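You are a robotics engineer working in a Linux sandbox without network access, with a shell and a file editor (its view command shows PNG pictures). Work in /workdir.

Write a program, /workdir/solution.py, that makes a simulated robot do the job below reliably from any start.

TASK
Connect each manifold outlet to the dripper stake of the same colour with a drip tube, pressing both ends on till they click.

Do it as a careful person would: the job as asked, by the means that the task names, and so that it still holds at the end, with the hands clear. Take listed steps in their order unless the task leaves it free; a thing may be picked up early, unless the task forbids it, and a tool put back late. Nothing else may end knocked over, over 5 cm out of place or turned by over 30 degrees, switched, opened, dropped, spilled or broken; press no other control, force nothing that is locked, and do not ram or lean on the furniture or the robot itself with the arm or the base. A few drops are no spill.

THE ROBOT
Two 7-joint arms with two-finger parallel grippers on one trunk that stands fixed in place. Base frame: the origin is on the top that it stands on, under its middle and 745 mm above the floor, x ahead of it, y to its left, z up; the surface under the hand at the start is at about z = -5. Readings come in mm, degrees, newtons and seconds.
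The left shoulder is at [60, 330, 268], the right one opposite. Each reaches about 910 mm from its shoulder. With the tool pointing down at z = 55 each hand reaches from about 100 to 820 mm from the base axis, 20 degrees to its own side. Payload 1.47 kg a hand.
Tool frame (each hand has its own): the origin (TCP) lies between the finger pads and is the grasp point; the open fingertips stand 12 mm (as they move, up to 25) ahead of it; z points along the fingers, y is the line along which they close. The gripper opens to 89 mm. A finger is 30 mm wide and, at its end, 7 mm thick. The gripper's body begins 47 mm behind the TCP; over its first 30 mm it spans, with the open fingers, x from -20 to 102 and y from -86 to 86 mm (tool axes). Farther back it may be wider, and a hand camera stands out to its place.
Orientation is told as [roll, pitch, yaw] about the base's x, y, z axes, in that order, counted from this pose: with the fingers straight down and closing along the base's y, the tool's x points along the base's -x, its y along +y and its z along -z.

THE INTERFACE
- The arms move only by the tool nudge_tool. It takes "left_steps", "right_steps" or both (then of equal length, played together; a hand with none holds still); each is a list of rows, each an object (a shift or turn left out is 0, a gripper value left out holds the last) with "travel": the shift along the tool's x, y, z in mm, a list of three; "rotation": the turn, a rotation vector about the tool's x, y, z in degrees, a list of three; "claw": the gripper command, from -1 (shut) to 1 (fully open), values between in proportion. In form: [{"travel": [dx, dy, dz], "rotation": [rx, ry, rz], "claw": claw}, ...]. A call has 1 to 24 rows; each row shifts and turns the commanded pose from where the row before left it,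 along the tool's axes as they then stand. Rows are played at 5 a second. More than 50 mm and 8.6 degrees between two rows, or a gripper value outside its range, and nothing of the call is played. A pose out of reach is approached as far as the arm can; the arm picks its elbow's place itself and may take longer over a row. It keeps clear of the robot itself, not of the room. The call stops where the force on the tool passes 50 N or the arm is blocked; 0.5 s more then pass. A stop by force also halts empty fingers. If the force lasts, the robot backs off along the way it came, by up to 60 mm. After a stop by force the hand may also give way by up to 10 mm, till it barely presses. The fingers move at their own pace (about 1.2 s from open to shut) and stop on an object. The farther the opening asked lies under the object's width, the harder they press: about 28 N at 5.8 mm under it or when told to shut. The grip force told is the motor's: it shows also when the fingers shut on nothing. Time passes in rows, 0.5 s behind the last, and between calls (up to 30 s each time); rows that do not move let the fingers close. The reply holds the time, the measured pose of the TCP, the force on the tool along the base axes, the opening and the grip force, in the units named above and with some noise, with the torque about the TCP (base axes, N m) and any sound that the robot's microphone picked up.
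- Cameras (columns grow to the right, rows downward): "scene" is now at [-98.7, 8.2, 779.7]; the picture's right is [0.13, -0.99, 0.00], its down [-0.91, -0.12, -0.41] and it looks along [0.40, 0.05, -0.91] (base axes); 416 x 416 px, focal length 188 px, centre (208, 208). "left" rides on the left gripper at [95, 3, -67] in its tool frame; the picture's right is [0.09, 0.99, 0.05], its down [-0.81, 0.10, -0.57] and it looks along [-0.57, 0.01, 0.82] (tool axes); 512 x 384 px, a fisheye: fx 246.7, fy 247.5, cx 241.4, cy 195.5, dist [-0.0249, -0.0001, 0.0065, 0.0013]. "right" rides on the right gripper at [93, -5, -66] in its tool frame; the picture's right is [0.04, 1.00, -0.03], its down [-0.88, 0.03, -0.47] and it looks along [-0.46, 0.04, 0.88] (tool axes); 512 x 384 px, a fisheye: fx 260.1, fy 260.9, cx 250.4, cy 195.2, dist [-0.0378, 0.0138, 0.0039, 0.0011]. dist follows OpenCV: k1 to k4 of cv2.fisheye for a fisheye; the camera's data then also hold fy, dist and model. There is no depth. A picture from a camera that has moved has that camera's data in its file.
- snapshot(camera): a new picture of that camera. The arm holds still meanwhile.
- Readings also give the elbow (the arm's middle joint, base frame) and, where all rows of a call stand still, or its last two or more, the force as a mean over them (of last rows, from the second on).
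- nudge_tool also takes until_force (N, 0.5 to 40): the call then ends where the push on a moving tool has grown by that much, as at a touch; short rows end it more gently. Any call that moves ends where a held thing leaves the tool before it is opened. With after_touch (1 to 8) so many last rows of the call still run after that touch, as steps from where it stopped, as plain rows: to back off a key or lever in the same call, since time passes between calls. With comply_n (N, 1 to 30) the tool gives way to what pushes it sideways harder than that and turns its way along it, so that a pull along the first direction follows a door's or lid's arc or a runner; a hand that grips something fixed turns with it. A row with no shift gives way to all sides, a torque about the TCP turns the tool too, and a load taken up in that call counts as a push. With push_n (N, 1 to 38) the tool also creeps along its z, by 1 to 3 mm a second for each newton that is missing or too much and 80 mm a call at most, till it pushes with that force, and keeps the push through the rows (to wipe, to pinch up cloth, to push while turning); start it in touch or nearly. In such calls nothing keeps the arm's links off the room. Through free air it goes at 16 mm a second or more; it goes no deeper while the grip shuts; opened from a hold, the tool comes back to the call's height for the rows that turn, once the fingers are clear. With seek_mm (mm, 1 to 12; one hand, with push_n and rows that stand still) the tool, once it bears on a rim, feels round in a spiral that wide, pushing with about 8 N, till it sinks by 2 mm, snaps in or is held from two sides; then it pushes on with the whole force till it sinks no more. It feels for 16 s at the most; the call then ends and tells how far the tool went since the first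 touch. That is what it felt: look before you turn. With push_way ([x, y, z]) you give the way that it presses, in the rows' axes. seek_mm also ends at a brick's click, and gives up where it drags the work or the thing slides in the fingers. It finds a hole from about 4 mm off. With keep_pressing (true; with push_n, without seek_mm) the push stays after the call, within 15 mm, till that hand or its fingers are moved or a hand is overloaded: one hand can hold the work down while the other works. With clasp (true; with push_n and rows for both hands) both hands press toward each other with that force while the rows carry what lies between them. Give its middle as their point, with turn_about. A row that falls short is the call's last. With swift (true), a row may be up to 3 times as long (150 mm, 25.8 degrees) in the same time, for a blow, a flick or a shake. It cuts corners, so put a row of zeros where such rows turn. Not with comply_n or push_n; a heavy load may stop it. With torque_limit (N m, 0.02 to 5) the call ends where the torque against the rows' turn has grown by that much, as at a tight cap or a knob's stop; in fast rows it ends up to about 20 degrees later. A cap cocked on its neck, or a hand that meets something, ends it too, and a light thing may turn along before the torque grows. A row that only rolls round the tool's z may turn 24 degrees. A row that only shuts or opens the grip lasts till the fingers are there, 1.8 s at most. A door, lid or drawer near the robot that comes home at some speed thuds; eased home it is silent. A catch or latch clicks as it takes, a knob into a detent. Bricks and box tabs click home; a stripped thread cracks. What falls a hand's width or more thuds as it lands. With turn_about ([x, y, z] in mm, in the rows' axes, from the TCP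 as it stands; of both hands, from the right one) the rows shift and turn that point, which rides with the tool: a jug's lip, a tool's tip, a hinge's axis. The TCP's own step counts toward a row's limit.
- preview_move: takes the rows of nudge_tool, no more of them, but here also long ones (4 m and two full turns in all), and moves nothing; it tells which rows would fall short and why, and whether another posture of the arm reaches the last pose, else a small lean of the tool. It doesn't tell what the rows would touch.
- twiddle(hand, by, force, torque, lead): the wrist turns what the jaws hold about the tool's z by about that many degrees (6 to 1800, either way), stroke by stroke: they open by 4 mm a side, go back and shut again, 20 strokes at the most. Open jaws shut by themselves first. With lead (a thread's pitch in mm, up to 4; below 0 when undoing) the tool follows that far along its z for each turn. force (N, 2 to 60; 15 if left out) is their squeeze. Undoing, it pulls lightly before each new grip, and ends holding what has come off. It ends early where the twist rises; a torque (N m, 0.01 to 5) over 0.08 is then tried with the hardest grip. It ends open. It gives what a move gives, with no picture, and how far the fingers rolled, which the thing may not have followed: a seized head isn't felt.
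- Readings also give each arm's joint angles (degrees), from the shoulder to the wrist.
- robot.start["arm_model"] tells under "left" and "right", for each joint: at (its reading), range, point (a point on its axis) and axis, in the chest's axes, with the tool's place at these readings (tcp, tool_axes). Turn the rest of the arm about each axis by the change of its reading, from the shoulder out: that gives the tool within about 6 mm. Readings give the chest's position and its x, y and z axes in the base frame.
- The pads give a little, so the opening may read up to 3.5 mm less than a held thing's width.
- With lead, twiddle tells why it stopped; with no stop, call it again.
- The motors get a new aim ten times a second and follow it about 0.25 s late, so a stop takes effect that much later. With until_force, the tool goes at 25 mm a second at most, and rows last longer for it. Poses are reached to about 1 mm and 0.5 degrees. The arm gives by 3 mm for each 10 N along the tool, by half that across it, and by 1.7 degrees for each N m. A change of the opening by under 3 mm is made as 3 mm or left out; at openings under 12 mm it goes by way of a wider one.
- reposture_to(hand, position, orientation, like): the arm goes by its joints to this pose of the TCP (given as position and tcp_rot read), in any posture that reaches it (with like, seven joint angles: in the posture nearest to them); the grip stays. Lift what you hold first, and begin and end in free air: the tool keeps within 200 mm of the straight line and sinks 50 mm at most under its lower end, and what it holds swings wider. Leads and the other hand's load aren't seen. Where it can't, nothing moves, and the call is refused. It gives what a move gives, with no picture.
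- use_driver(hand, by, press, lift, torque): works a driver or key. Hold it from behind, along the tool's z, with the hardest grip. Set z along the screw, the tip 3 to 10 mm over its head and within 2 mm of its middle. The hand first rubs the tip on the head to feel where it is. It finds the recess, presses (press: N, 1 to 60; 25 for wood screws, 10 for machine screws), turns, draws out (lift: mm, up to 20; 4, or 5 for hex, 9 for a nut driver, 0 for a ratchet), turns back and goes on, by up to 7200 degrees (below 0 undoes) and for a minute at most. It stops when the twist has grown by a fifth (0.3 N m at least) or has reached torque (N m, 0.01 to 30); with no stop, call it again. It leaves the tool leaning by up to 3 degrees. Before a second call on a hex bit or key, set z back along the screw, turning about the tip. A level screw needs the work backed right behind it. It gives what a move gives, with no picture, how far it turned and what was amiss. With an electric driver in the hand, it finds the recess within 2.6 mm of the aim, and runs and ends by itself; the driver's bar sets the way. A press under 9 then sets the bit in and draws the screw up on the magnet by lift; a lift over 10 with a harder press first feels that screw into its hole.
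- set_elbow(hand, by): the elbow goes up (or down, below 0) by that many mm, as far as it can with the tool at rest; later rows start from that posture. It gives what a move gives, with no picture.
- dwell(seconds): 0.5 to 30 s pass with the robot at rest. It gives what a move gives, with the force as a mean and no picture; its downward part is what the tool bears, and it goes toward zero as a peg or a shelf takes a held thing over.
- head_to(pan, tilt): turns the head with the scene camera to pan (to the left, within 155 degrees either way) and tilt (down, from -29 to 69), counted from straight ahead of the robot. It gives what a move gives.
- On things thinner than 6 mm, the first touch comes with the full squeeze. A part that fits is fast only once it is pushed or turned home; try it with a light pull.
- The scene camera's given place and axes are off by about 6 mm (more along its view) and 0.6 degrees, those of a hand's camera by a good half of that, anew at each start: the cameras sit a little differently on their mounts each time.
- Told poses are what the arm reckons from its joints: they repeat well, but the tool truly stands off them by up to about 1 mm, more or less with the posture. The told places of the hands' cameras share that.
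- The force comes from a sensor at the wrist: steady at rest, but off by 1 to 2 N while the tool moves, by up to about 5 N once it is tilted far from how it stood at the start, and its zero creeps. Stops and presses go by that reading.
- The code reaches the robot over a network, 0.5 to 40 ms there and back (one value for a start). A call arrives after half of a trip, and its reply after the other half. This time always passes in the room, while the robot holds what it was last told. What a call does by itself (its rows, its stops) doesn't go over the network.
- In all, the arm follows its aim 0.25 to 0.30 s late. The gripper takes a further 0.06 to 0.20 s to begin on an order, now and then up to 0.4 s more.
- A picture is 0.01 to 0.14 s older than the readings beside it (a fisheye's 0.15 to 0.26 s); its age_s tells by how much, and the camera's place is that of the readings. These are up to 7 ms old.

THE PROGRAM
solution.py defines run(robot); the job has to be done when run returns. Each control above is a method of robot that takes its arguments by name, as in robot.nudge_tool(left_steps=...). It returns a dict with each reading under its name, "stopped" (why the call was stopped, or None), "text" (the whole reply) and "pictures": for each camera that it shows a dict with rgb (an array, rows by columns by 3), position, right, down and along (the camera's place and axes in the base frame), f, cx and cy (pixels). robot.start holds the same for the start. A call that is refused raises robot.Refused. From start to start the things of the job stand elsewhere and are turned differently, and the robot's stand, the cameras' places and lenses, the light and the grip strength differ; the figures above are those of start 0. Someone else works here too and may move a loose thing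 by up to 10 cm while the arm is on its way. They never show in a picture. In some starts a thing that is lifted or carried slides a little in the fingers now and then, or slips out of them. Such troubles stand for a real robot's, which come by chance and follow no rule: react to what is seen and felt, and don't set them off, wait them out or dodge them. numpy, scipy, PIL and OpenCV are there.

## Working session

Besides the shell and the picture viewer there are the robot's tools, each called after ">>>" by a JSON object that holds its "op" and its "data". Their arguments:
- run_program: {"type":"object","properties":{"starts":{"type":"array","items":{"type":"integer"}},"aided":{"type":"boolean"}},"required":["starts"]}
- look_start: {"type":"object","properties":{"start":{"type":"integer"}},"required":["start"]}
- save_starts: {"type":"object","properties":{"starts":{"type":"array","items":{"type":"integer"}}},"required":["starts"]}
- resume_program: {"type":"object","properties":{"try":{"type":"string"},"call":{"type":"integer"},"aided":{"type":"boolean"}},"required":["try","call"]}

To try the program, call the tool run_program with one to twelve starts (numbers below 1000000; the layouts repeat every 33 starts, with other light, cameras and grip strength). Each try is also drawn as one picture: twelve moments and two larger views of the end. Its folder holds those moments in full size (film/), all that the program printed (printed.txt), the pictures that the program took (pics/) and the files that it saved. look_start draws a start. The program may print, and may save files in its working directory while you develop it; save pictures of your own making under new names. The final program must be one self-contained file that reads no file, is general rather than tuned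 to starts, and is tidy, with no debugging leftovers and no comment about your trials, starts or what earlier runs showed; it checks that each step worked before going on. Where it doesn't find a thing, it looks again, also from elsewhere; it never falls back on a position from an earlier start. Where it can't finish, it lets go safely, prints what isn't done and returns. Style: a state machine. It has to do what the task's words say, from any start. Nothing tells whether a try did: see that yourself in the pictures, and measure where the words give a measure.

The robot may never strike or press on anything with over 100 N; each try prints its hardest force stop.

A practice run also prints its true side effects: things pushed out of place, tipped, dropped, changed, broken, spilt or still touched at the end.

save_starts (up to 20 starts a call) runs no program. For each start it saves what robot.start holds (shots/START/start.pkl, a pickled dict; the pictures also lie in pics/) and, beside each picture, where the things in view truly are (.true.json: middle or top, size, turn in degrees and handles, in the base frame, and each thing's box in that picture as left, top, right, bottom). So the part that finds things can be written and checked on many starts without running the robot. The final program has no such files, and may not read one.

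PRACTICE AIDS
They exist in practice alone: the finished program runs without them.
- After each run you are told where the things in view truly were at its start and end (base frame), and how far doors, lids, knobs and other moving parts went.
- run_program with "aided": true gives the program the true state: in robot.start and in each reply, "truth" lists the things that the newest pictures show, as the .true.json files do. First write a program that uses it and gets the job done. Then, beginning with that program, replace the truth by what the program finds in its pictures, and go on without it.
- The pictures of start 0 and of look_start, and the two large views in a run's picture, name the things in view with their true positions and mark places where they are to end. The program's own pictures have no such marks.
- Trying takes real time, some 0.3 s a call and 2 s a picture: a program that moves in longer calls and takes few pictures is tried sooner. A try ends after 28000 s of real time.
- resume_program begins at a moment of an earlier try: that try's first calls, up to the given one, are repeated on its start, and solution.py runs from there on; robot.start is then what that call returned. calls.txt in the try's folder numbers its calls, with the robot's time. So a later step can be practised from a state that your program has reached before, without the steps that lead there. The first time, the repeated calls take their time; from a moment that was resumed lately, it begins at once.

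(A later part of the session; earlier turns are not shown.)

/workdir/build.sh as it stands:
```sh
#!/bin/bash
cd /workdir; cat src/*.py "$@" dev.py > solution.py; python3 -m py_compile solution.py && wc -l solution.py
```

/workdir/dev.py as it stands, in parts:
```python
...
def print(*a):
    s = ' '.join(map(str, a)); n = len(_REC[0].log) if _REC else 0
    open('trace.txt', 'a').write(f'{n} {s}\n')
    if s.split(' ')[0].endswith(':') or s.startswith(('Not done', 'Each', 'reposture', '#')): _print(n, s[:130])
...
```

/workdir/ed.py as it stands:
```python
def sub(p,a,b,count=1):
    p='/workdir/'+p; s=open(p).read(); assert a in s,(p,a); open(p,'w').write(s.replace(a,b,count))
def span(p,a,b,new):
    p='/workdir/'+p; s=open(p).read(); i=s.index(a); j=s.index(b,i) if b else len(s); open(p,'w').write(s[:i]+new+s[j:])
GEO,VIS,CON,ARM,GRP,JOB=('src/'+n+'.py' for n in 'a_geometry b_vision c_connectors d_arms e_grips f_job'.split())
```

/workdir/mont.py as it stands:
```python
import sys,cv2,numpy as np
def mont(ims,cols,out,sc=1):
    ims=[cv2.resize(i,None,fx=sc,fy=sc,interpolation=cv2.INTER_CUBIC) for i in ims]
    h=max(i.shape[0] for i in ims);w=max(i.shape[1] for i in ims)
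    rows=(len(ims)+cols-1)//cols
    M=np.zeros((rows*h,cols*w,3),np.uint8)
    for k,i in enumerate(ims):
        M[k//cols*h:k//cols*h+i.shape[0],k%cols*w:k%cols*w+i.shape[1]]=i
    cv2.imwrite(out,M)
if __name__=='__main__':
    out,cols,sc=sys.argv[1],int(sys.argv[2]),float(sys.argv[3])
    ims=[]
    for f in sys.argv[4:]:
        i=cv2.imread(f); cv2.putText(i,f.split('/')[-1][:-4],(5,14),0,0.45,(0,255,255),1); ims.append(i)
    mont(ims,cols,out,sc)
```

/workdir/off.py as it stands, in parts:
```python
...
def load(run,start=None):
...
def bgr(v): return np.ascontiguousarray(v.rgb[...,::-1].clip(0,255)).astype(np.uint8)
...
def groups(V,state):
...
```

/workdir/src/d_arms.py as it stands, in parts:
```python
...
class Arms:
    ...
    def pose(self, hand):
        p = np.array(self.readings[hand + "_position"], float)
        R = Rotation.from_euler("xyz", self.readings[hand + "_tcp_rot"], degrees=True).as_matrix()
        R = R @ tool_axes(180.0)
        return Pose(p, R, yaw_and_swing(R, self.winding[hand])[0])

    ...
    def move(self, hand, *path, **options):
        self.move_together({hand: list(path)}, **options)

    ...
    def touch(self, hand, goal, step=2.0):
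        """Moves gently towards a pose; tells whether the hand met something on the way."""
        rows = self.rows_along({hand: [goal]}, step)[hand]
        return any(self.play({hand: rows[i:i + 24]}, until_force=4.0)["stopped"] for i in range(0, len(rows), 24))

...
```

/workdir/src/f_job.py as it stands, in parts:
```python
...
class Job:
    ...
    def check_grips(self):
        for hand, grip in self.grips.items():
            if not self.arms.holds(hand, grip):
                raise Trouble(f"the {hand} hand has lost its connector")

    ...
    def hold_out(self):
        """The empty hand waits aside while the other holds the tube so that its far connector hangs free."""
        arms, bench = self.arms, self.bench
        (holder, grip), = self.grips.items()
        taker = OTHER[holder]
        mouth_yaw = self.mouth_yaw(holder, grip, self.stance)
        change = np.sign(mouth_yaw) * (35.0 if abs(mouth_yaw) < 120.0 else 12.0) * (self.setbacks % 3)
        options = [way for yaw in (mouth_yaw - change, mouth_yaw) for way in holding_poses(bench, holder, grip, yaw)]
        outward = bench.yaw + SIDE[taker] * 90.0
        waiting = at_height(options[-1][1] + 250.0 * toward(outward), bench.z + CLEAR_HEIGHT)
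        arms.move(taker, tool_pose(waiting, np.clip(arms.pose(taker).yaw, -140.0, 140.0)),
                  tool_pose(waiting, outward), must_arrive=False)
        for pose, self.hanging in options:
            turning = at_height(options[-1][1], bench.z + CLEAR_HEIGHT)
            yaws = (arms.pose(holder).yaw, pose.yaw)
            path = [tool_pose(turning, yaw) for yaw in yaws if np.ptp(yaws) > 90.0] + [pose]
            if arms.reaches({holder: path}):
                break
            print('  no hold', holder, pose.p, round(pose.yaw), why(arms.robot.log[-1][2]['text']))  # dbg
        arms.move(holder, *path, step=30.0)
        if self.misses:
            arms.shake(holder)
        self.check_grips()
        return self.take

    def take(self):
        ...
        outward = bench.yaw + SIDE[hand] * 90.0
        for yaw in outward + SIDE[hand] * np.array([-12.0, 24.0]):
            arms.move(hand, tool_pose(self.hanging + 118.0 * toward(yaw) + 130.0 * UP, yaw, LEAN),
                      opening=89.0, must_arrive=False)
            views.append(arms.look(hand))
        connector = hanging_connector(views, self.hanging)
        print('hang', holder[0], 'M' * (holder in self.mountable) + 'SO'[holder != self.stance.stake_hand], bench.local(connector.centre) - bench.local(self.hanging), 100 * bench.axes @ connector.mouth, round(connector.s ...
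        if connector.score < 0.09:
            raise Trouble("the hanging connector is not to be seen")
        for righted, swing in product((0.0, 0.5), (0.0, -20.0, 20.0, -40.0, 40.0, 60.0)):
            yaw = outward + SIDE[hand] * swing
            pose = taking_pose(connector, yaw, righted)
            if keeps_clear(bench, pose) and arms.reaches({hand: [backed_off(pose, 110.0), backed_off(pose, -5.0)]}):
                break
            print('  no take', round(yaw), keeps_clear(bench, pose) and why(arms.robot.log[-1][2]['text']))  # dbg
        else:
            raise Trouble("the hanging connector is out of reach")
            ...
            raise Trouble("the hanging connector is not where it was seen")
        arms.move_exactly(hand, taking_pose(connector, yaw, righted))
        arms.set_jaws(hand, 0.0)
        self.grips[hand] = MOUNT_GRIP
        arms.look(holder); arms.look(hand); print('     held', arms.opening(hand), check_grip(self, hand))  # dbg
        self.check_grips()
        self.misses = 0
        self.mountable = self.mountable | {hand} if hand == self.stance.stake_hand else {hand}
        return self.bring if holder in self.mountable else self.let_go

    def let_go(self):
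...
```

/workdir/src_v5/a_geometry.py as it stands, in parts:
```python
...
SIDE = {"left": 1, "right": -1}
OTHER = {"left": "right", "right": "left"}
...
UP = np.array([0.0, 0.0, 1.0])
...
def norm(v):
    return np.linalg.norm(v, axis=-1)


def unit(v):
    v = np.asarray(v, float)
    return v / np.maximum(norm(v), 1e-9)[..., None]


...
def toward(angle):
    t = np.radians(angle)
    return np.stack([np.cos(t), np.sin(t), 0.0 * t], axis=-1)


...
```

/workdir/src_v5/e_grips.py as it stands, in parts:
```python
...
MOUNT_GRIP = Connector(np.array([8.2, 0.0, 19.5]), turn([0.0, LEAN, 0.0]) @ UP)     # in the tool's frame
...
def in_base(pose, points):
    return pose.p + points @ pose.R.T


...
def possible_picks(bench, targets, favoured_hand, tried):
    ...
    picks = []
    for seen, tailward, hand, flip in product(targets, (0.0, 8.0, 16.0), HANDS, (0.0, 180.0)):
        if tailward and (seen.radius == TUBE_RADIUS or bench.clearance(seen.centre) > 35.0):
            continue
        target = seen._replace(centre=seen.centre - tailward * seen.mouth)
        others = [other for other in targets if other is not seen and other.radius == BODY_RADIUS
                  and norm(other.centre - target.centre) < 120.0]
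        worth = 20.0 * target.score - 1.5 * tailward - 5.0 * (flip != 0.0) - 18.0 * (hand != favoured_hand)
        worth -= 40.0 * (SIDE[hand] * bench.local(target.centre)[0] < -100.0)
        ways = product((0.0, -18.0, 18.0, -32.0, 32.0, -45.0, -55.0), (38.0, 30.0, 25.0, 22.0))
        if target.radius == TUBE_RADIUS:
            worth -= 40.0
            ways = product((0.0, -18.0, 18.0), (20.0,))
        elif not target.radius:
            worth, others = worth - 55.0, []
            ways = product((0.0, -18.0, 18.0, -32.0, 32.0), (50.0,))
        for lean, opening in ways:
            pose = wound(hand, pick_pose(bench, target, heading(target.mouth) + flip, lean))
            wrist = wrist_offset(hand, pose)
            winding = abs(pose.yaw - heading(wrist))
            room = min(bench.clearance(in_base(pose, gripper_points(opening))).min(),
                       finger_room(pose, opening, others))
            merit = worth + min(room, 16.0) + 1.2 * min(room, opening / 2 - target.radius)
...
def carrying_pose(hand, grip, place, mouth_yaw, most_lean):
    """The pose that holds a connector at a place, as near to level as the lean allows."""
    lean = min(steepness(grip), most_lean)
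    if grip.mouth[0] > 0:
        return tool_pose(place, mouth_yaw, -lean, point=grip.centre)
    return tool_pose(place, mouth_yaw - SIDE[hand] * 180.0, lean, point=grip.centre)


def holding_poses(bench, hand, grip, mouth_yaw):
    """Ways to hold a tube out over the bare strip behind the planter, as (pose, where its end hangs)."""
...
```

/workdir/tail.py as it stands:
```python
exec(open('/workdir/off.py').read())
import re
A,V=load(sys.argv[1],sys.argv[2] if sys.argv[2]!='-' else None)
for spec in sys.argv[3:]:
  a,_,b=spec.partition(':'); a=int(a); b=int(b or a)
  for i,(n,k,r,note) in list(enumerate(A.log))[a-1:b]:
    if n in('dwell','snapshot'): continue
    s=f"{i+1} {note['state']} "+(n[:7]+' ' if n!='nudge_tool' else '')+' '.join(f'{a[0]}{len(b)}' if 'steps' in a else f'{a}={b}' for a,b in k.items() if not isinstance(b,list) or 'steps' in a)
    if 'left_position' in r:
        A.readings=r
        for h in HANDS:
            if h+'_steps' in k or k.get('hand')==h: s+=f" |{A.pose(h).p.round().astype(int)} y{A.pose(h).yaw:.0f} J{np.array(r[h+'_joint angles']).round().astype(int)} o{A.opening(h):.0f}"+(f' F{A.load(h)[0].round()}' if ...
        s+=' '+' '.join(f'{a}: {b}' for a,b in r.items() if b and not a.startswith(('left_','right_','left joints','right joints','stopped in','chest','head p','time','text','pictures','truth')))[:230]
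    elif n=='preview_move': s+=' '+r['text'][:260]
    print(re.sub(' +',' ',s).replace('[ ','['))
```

```bash
cd /workdir && cut -c1-130 runs/037_start83/trace.txt | grep -v " press \| plan \|  no [0-9]\| back \| seen [0-9]" | sed 's/  */ /g; s/\[ /[/g; s/the hanging connector is//' | awk '!/no take/ || $1<21' | head -70; python - <<'E'
exec(open('/workdir/off.py').read())
A,V=load(37,83)
S=[cv2.imdecode(r['pictures']['scene']['rgb'],1)[...,::-1] for n,k,r,_ in A.log if n=='snapshot' and k['camera']=='scene']
ims=[cv2.resize(s[40:232,130:386],(410,307),interpolation=cv2.INTER_CUBIC) for s in S]+[cv2.resize(bgr(v),(410,307)) for v in V[1:3]]+[cv2.resize(bgr(g[0]),(410,307)) for g in groups(V,'take')[1:5]]
cv2.imwrite('v/a.png',np.vstack([np.hstack(ims[:4]),np.hstack(ims[4:8])]))
E
```

```text
2 # touch True 317.7136984020162 [-0.5 -1.1 0.8]
5 held 15.7 n,y,m[-0.2 -0.1 0.7] tilt 55/55
20 hang l MS [73.2 34.3 78.7] [79.9 48.8 -35.3] 0.13 err[32.7 0.5 -93.1] dtilt 0
20 no take -86 False
20 no take -66 False
20 no take -106 False
20 no take -46 False
20 no take -126 False
20 no take -146 False
20 no take -86 False
20 no take -66 False
20 no take -106 False
20 no take -46 False
20 no take -126 False
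20 no take -146 False
20 take:  out of reach
37 hang l MS [33.9 -36.6 -18.2] [18. 24.5 -95.3] 0.27 err[-0.7 -0.7 2.3] dtilt 2
41 refit 0.23 err[-0.7 0.1 1.4] dtilt 3
47 held 16.0 n,y,m[0.7 -0.3 1.5] tilt 19/16
60 hang r MO [-46.2 -15. -17.8] [37.1 -52.5 -76.6] 0.36 err[1. 0.5 1. ] dtilt 3
69 take:  out of reach
86 hang r MO [-42.9 -23.9 -18.3] [43.5 -43.8 -78.6] 0.35 err[0.5 -0. 0.6] dtilt 1
95 take:  out of reach
112 hang r MO [-48.9 -4.6 -18.4] [38.6 -58.5 -71.3] 0.29 err[0.7 -1.5 0.2] dtilt 7
120 take:  out of reach
135 # laid right 8.2 45 45.0
178 pick left [589. -185. 8.9] 8.2 -81.0 -18.0 38.0 17.0 moved 5 -4 err[-0.6 3. 0.9] dtilt -1
193 hang l S [48.3 -55.6 61.9] [92.4 14.7 -35.3] 0.09 err[-37. -6.5 72. ] dtilt 32
193 take:  out of reach
210 hang l S [2.1 -55.8 -10.2] [61.2 -6.6 -78.8] 0.2 err[0.5 -0.4 1.7] dtilt 1
214 refit 0.16 err[0.2 0.2 1. ] dtilt 1
220 held 16.0 n,y,m[1.4 0.7 0.1] tilt 38/37
233 hang r MO [-19.1 -23.9 -32.6] [34.6 -33.6 -87.6] 0.35 err[-0.4 1.1 1.6] dtilt 1
237 refit 0.27 err[0.1 -0.9 1. ] dtilt 1
243 held 15.7 n,y,m[0.5 -0.1 0.9] tilt 30/28
248 over right 150 -0.5 n,y,m[0. -0.3 0.8] tilt 0/1
258 seat right 0 9.2 6.4 [1.2 -0.2] 5 7/8.6/1 8/8.2/1 9/7.1/1 9/6.9/1 9/6.8/2 12/6.5/3 8/6.4/3
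277 over left 108 0.5 n,y,m[-0.3 0.1 0. ] tilt 0/0
285 seat left 0 7.9 5.1 [-0. 0.5] 4 3/7.3/-0 6/6.8/0 8/6.3/0 8/5.1/0 9/5.1/0
328 joined 0 {'click': 1}
328 Each outlet is connected to its stake.
```

View /workdir/v/a.png

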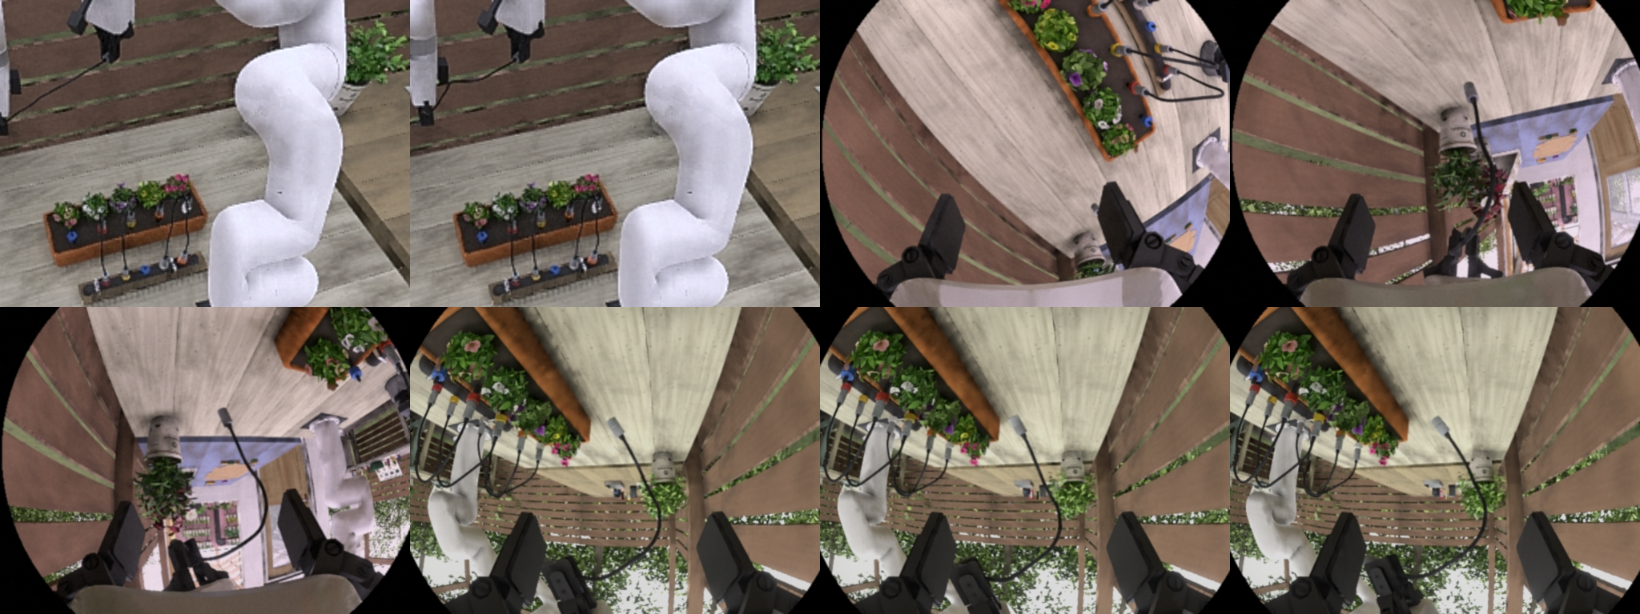

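```bash
cd /workdir && grep "no take" runs/037_start83/trace.txt | awk '$1>55 && $1<70' | paste - - - - ; python tail.py 37 83 52:63 | cut -c1-330; echo; grep "no take" runs/034_start83/trace.txt | awk '$1>1000 && $1<1013' | paste - - - - ; python tail.py 34 83 995:1001 1252:1253 | cut -c1-400; cat runs/03[04]*/trace.txt | grep "no take" | awk '{print $5,$6}' | sed 's/[lr][0-9]*//' | sort | uniq -c; sed -n '/^def hanging_connector/,/^def [a-z_]*(/p' src/c_connectors.py
```

```text
61   no take 94 l2stretched	61   no take 74 False	62   no take 114 l1stretched	62   no take 54 False
63   no take 134 l2other arm	64   no take 154 l2other arm	65   no take 94 l2stretched	66   no take 74 l2stretched
67   no take 114 l1other arm	67   no take 54 False	68   no take 134 l2other arm	69   no take 154 l2other arm
52 hold_out preview r9 every row is in reach
53 hold_out r24 |[520 -114 320] y55 J[-16 7 44 95 -5 79 -26] o16 
54 hold_out r17 |[525 -102 326] y172 J[-8 38 50 59 -10 112 -134] o16 
55 take l7 |[599 8 271] y82 J[28 24 -15 88 54 72 77] o89 
58 take l5 |[529 -5 270] y118 J[43 0 -10 125 57 24 104] o89 
61 take preview l3 left hand would fall short: row 2, 3 (row 2: the arm is stretched; short by 32.0 mm and 10.0 degrees; no clear posture reaches the last pose from here; it does with the tool turned by [-11.0, -20.0, 19.0] degrees about the base axes)
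62 take preview l2 left hand would fall short: row 1, 2 (row 1: the arm is stretched; short by 12.0 mm and 3.0 degrees; no clear posture reaches the last pose from here; it does with the tool turned by [-12.0, -5.0, 7.0] degrees about the base axes)
63 take preview l3 left hand would fall short: row 2, 3 (row 2: the arm would meet the other arm; short by 50.0 mm and 15.0 degrees; no clear posture reaches the last pose from here; it does with the tool turned by [-30.0, 1.0, 2.0] degrees about the base axes)

1001   no take 94 l2stretched	1002   no take 74 l2stretched	1003   no take 114 l1other arm	1004   no take 54 l2stretched
1005   no take 134 l2other arm	1006   no take 154 l2other arm	1007   no take 94 l2stretched	1008   no take 74 l2stretched
1009   no take 114 l1other arm	1010   no take 54 l2stretched	1011   no take 134 l2other arm	1012   no take 154 l2joint 7 a
995 take l7 |[601 7 271] y-278 J[54 33 -52 87 71 84 72] o88 
998 take l5 |[528 -5 270] y-242 J[98 -2 -65 125 54 24 106] o88 
1001 take preview l3 left hand would fall short: row 2, 3 (row 2: the arm is stretched; short by 33.0 mm and 11.0 degrees; no clear posture reaches the last pose from here; it does with the tool turned by [-16.0, -21.0, 13.0] degrees about the base axes)
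1252 take preview l2 every row is in reach
1253 take l8 |[521 -94 273] y-268 J[27 11 11 108 35 36 105] o64 F[-8. 14. 15.] 
     79 Fase 
      4 joint 7
     46 other arm
      3 other arm+
      1 robot's b+
     29 stretched 
      6 stretched+ 
def hanging_connector(views, near):
    """The best match for a connector that hangs mouth down close to a place."""
    ticks = np.arange(-105.0, 106.0, 3.5)
    places = near + np.stack(np.meshgrid(ticks, ticks, ticks[13:]), axis=-1).reshape(-1, 3)
    places = places[norm((places - near)[:, :2]) < 115.0]
    blob = np.ones(len(places))
    for view in views:
        aside = unit(np.cross(UP, view.p - near))
        ring = toward(np.arange(-120.0, 121.0, 60.0))[:, :2] @ [unit(np.cross(aside, view.p - near)), aside]
        middle = view.at(view.rgb, places)
        inside = colour_gap(view.at(view.rgb, places + 4.0 * ring[:, None]), middle)
        outside = colour_gap(view.at(view.rgb, places + 21.0 * ring[:, None]), middle)
        blob *= ramp(outside - 1.5 * inside.mean(axis=0), -0.1, 0.3).mean(axis=0) * view.shows(places)
    places = places[np.argsort(-blob)[:1500]]
    tilts = [(x, y, 0.0) for x, y in product(np.linspace(-51.0, 51.0, 7), repeat=2) if np.hypot(x, y) < 55.0]
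    mouths = turn(tilts) @ -UP
    places, mouths = np.repeat(places, len(mouths), axis=0), np.tile(mouths, (len(places), 1))
    match, fits = np.prod([connector_match(view, places, mouths, 3.5) for view in views], axis=0), []
    while len(fits) < 5 and all(fit.score < 0.25 for fit in fits):
        best = np.argmax(match)
        fits.append(fit_connector(views, Connector(places[best], mouths[best]), 3.0))
        match[norm(places - places[best]) < 12.0] = 0.0
    return max(fits, key=lambda fit: fit.score)
```

```bash
cd /workdir && for r in 030 034; do for d in runs/${r}_*; do grep -E "^[0-9]+ [a-z_]+: " $d/trace.txt | cut -d' ' -f2- | sed 's/\[.*//; s/the hanging connector is //' | cut -c1-42 | sort | uniq -c | awk -v d=${d##*start} '{n=$1; $1=""; print d, n, $0}'; done; done | sort -k3 | awk '{k=$0; sub(/^[0-9]+ [0-9]+ /,"",k); a[k]=a[k]" "$1"x"$2} END{for(k in a) print k, "|", a[k]}' | sort; grep -h " pick " runs/03[34]*/trace.txt | sed 's/  */ /g; s/\[ /[/g' | awk '$7<3 {print $7,$11}' | paste -s; grep -h " pick " runs/03[04]*/trace.txt | sed 's/  */ /g; s/\[ /[/g; s/ \]/]/g' | awk '$7>3 {print $11+0}' | sort -n | head -30 | paste -s;  grep -h " hang " runs/03[04]*/trace.txt | sed 's/[][]/ /g' | awk '$11>0.12 {print int($7)}' | sort -n | tail -32 | paste -s
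```

```text
 bring: the left hand fell short of |  83x1
 bring: the ports are out of reach |  43x1 83x1
 find_tube: no loose tube is to be had |  46x25
 measure_ports: the collars do not fit the |  40x1
 press: the connector did not click on |  69x1 83x1
 seat: the connector has slid in the jaws |  34x2 69x1
 seat: the left hand fell short of |  48x1
 take: not to be seen |  38x2 39x1 40x3 71x1 83x11
 take: not where it was seen |  38x2 69x1 83x3
 take: out of reach |  33x1 38x3 40x1 51x1 69x2 71x1 83x3
 take: the left hand fell short of |  83x3
 take: the left hand has lost its connector |  38x1 71x1
 take: the right hand has lost its connecto |  38x2 48x1
0.0 -65.0	0.0 -13.0	0.0 -7.0	0.0 4.0	2.8 2.0	0.0 8.0	2.8 3.0	2.8 2.0	2.8 -10.0
13	15	17	20	21	21	22	22	23	24	25	25	25	25	28	29	29	29	30	30	30	31	31	32	32	33	33	33	34	35
13	15	16	16	17	17	18	18	19	22	25	25	26	28	29	30	31	33	44	47	54	58	63	64	65	65	66	68	68	69	91	96
```

```bash
cd /workdir; for d in 030_start33 030_start38 030_start39 030_start40 034_start48 034_start51 034_start69 034_start71; do echo "== $d"; awk '/ hang /{h=$0; r=""} / refit /{r=$0} / held /{r=r" "$0} /no take/{n=$5$6} / take: /{print h, r, "=>", $(NF-1), $NF, n; f=1; n=""; next} f&&/ held /{print h,"OK"; f=0} /# laid/{print "laid"}' runs/$d/trace.txt | sed 's/  */ /g; s/\[ /[/g; s/\.[0-9]*\([] ]\)/\1/g; s/hang //' | cut -c1-190; done
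```

```text
== 030_start33
524 r S [-63 -11 69] [-98 14 -9] 0 err[-28 -71 77] dtilt 63 => of reach False
541 r S [20 2 -10] [5 37 -92] 0 err[-0 0 1] dtilt 0 OK
== 030_start38
80 l S [-89 -48 92] [3 -0 -100 ] 0 err[-90 -132 -51] dtilt -46 => be seen 
97 l S [-37 -21 62 ] [91 37 -12] 0 err[-81 -45 -71] dtilt 42 => of reach False
114 l S [57 -74 79] [-83 40 -37] 0 err[-128 91 -52] dtilt 28 => of reach r2otherarm
laid
172 r S [-1 45 0] [-34 16 -92] 0 err[-0 0 0] dtilt 0 OK
284 r O [-16 -43 3] [-14 -7 -98] 0 err[-0 -0 0] dtilt -1 288 refit 0 err[-1 5 -0] dtilt -5 294 held 0 n,y,m[-72 55 -7] tilt 6/20 => its connector 
311 r O [-23 -4 5 ] [-19 3 -98] 0 err[-0 1 1] dtilt 0 OK
336 l MS [87 -2 -5] [83 16 -52] 0 err[-22 103 -30] dtilt 23 => of reach False
353 l MS [-22 5 25] [21 55 -80] 0 err[0 -0 1] dtilt 1 OK
620 l O [-38 -22 62] [92 35 -13] 0 err[-72 -76 -61] dtilt 47 => be seen 
637 l O [-18 -31 58] [93 35 3] 0 err[-124 -2 -66] dtilt 57 642 refit 0 err[-126 -8 -65] dtilt 54 => was seen False
659 l O [-95 -45 91 ] [-4 7 -99] 0 err[-91 -63 -27] dtilt -29 663 refit 0 err[-90 -64 -25] dtilt -23 => was seen 
laid
732 l O [1 36 1] [19 11 -97] 0 err[0 -0 1] dtilt -4 OK
732 l O [1 36 1] [19 11 -97] 0 err[0 -0 1] dtilt -4 736 refit 0 err[0 0 0] dtilt -0 743 held 2 n,y,m[-23 2 13] tilt 17/20 => its connector 
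760 l O [-21 28 0] [16 24 -95] 0 err[0 -0 0] dtilt 0 OK
laid
982 l O [-4 -40 5] [23 -28 -93 ] 0 err[1 -0 1] dtilt 1 986 refit 0 err[0 0 0] dtilt 0 992 held 0 n,y,m[-35 -0 7] tilt 21/24 => its connector 
1009 l O [18 -34 2] [32 -10 -94 ] 0 err[0 -0 0] dtilt -0 OK
== 030_start39
425 r S [-79 21 -23] [-56 -1 -82] 0 err[-23 -79 -23] dtilt 11 => be seen 
442 r S [23 31 2] [-12 36 -92] 0 err[-0 -0 2 ] dtilt -0 OK
== 030_start40
154 r MO [-0 -14 -1] [42 -64 -63] 0 err[0 -1 -1] dtilt 12 => of reach l2otherarm
179 r MO [4 -13 -2] [20 -54 -81] 0 err[-0 -0 0] dtilt -3 OK
401 r S [-96 11 78] [-90 4 -42] 0 err[39 -19 -103] dtilt -3 => be seen 
418 r S [39 -104 -21] [-75 -30 -58] 0 err[126 -0 6] dtilt 54 => be seen 
435 r S [-35 -108 -45] [-70 -43 -56] 0 err[137 -74 -17] dtilt 56 => be seen 
laid
480 r S [2 -42 17] [-26 -14 -95] 0 err[-0 0 1] dtilt 1 OK
== 034_start48
438 l MS [6 18 -12] [0 18 -98] 0 err[-0 -0 2] dtilt -1 442 refit 0 err[0 -14 11] dtilt -0 449 held 0 n,y,m[-55 -4 30] tilt 10/10 => its connector 
466 l MS [0 19 -20] [-13 11 -98] 0 err[0 0 1] dtilt 0 OK
== 034_start51
252 l MO [14 28 69] [94 -5 -31] 0 err[27 17 63] dtilt 50 => of reach False
269 l MO [-4 -3 1] [-13 -36 -92] 0 err[-1 1 -2 ] dtilt 1 OK
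== 034_start69
843 l O [9 41 -4] [47 6 -87] 0 err[-1 -1 6] dtilt -3 847 refit 0 err[1 3 2] dtilt -6 => was seen 
864 l O [-16 41 -3] [34 36 -86] 0 err[-1 0 5] dtilt -2 OK
912 l MO [11 -19 -10] [-39 -60 -69] 0 err[0 1 3] dtilt 9 => of reach r2otherarm
938 l MO [5 -20 -12] [-47 -48 -73] 0 err[1 0 3] dtilt 6 => of reach r1otherarm
964 l MO [11 -16 -12] [-2 -56 -82] 0 err[0 0 4] dtilt -3 OK
== 034_start71
219 r S [-18 -43 5] [-19 -8 -97] 0 err[0 0 1 ] dtilt 1 223 refit 0 err[0 0 0] dtilt 1 229 held 0 n,y,m[-45 21 10] tilt 12/16 => its connector 
246 r S [-23 -3 6] [-19 3 -98] 0 err[-0 1 2] dtilt 0 OK
391 l S [-32 -11 66] [74 27 -60] 0 err[-45 -91 -103] dtilt -9 => be seen 
408 l S [-78 -35 90] [-82 -50 -23] 0 err[-90 -70 -31] dtilt 38 => of reach r3joint7
433 l S [-42 31 96] [-28 41 -86] 0 err[-0 1 0] dtilt 0 OK
laid
```

```bash
cd /workdir && python tail.py 34 71 220:229 | cut -c1-260; python tail.py 34 48 439:449 | cut -c1-260; python - <<'E'
exec(open('/workdir/off.py').read())
rows=[]
for run,st,calls in ((34,71,(219,223,227,229)),(34,48,(438,442,447,449))):
    A,V=load(run,st); rows.append(np.hstack([cv2.resize(bgr([v for v in V if v.call<c][-1]),(400,300)) for c in calls]))
cv2.imwrite('v/a.png',np.vstack(rows))
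E
```

```text
220 take preview l2 every row is in reach
221 take l8 |[559 -84 184] y-266 J[7 28 25 104 65 42 73] o64 F[2. 1. 0.] 
224 take l4 |[558 -118 160] y-266 J[11 34 26 100 65 38 73] o64 F[1. 2. 0.] 
225 take l1 |[558 -119 160] y-266 J[11 34 26 100 65 38 73] o0 
439 take preview r2 every row is in reach
440 take r8 |[546 81 174] y283 J[-12 33 52 110 32 26 79] o64 stops so far: 1, the hardest at 111 N
443 take r4 |[546 108 146] y283 J[-8 39 50 107 32 22 78] o64 stops so far: 1, the hardest at 111 N
444 take r1 |[546 108 147] y283 J[-8 39 50 107 32 22 78] o64 stops so far: 1, the hardest at 111 N
445 take r1 |[546 108 147] y283 J[-8 39 50 107 32 22 78] o0 stops so far: 1, the hardest at 111 N
```

View /workdir/v/a.png

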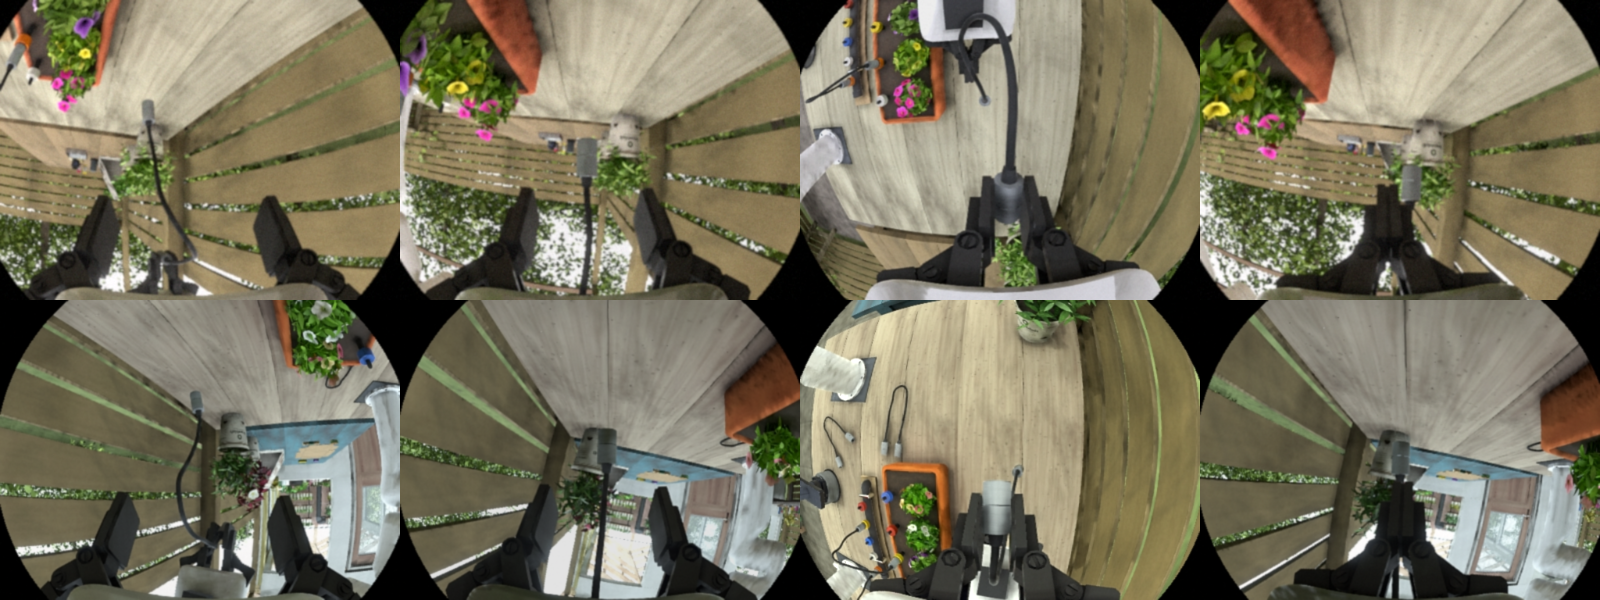

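```bash
cd /workdir && cat > t43.py <<'E'
import pickle,glob,numpy as np,collections
from scipy.spatial.transform import Rotation as Ro
D=collections.defaultdict(list)
for d in sorted(glob.glob('runs/0[23]*')):
    if int(d[5:8]) not in(27,28,29,30,34): continue
    s,l=pickle.load(open(d+'/log.pkl','rb'))
    for t in open(d+'/trace.txt'):
        w=t.replace('[',' ').replace(']',' ').split()
        if w[1]=='hang' and float(w[10])>0.15:
            h={'l':'left','r':'right'}[w[2]]; r=l[int(w[0])-2][2]
            R=Ro.from_euler('xyz',r[h+'_tcp_rot'],degrees=True).as_matrix()
            lean=np.degrees(np.arccos(np.clip(R[2,2],-1,1))); sg=-1 if h=='left' else 1
            D[w[3],int(round(lean/12.5))].append([sg*float(w[4]),float(w[5]),float(w[6]),sg*float(w[7]),float(w[8]),np.degrees(np.arccos(-float(w[9])/100))])
np.set_printoptions(precision=0,suppress=True)
for k in sorted(D): a=np.array(D[k]); print(k,len(a),a.mean(0),a.std(0))
E
python t43.py
```

```text
Traceback (most recent call last):
  File "/workdir/t43.py", line 6, in <module>
    s,l=pickle.load(open(d+'/log.pkl','rb'))
                    ~~~~^^^^^^^^^^^^^^^^^^^
FileNotFoundError: [Errno 2] No such file or directory: 'runs/028_start1/log.pkl'
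```

```bash
cd /workdir && sed -i 's/not in(27,28,29,30,34)/not in(27,29,30,34)/' t43.py && python t43.py
```

```text
('MO', 2) 205 [ -6.  -9.  -2.  -1. -38.  24.] [12. 11. 17. 14. 13.  8.]
('MS', 2) 50 [-15.  -6.  -5. -35.   8.  26.] [24. 23. 21. 21. 18. 10.]
('O', 0) 26 [ -2.  10.  -1. -30.   9.  21.] [11. 38. 12. 13. 16.  9.]
('O', 1) 9 [ -0. -13.  -1. -31.  -3.  22.] [14. 38.  7.  6. 19.  1.]
('O', 2) 4 [  9.  17.  -9. -28.   2.  22.] [ 9. 32. 18. 10. 26.  8.]
('S', 0) 91 [ -1.  13.  -0. -32.   9.  23.] [14. 38. 12. 14. 18.  9.]
('S', 1) 67 [ -2.  12.   1. -28.   7.  23.] [16. 39. 19. 21. 21. 12.]
('S', 2) 2 [  6.  33.   9. -36.  22.  25.] [10.  9.  7.  4.  2.  2.]
('S', 3) 2 [  2.   0.  -6. -34.  -1.  22.] [ 3. 40.  8.  5. 17.  3.]
```

```bash
cd /workdir && python - <<'E'
import sys; sys.path.insert(0,'/workdir')
from ed import *
sub(GRP,'''            worth -= 40.0
            ways = product((0.0, -18.0, 18.0), (20.0,))''','''            worth -= 60.0                       # a grip on the tube itself may kink it
            ways = product((0.0, -18.0, 18.0), (20.0,))''')
sub(GRP,'worth, others = worth - 55.0, []','worth, others = worth - 48.0, []')
sub(JOB,'''        options = [way for yaw in (mouth_yaw - change, mouth_yaw) for way in holding_poses(bench, holder, grip, yaw)]
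''','''        options = [way for yaw in (mouth_yaw - change, mouth_yaw) for way in holding_poses(bench, holder, grip, yaw)]
        del options[:max(2 * self.misses - 1, 0)]       # after a miss the tube is held differently
''')
sub(JOB,'''        return self.bring if holder in self.mountable else self.let_go
''','''        if holder in self.mountable:
            return self.bring
        kinked = self.grips[holder] is not MOUNT_GRIP and 35.0 < connector.centre[2] - self.hanging[2] < 80.0
        return self.straighten if kinked else self.let_go

    def straighten(self):
        """Draws a kink out of the tube with a light pull between the hands."""
        arms = self.arms
        hand, = self.mountable
        outward = self.bench.yaw + SIDE[hand] * 90.0
        held = in_base(arms.pose(OTHER[hand]), self.grips[OTHER[hand]].centre)
        way = unit(toward(outward) - 0.45 * UP)
        slack, taut = (carrying_pose(hand, MOUNT_GRIP, held + length * way, outward, 10.0) for length in (260.0, 350.0))
        arms.move(hand, slack, step=25.0)
        arms.touch(hand, taut, step=4.0)
        print('# straightened', round(norm(in_base(arms.pose(hand), MOUNT_GRIP.centre) - held)))  # dbg
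        arms.move(hand, slack, step=25.0)
        self.check_grips()
        return self.let_go
''')
E
./build.sh; cp -r src src_v6; python -c "import solution"
```

```text
1657 solution.py
```

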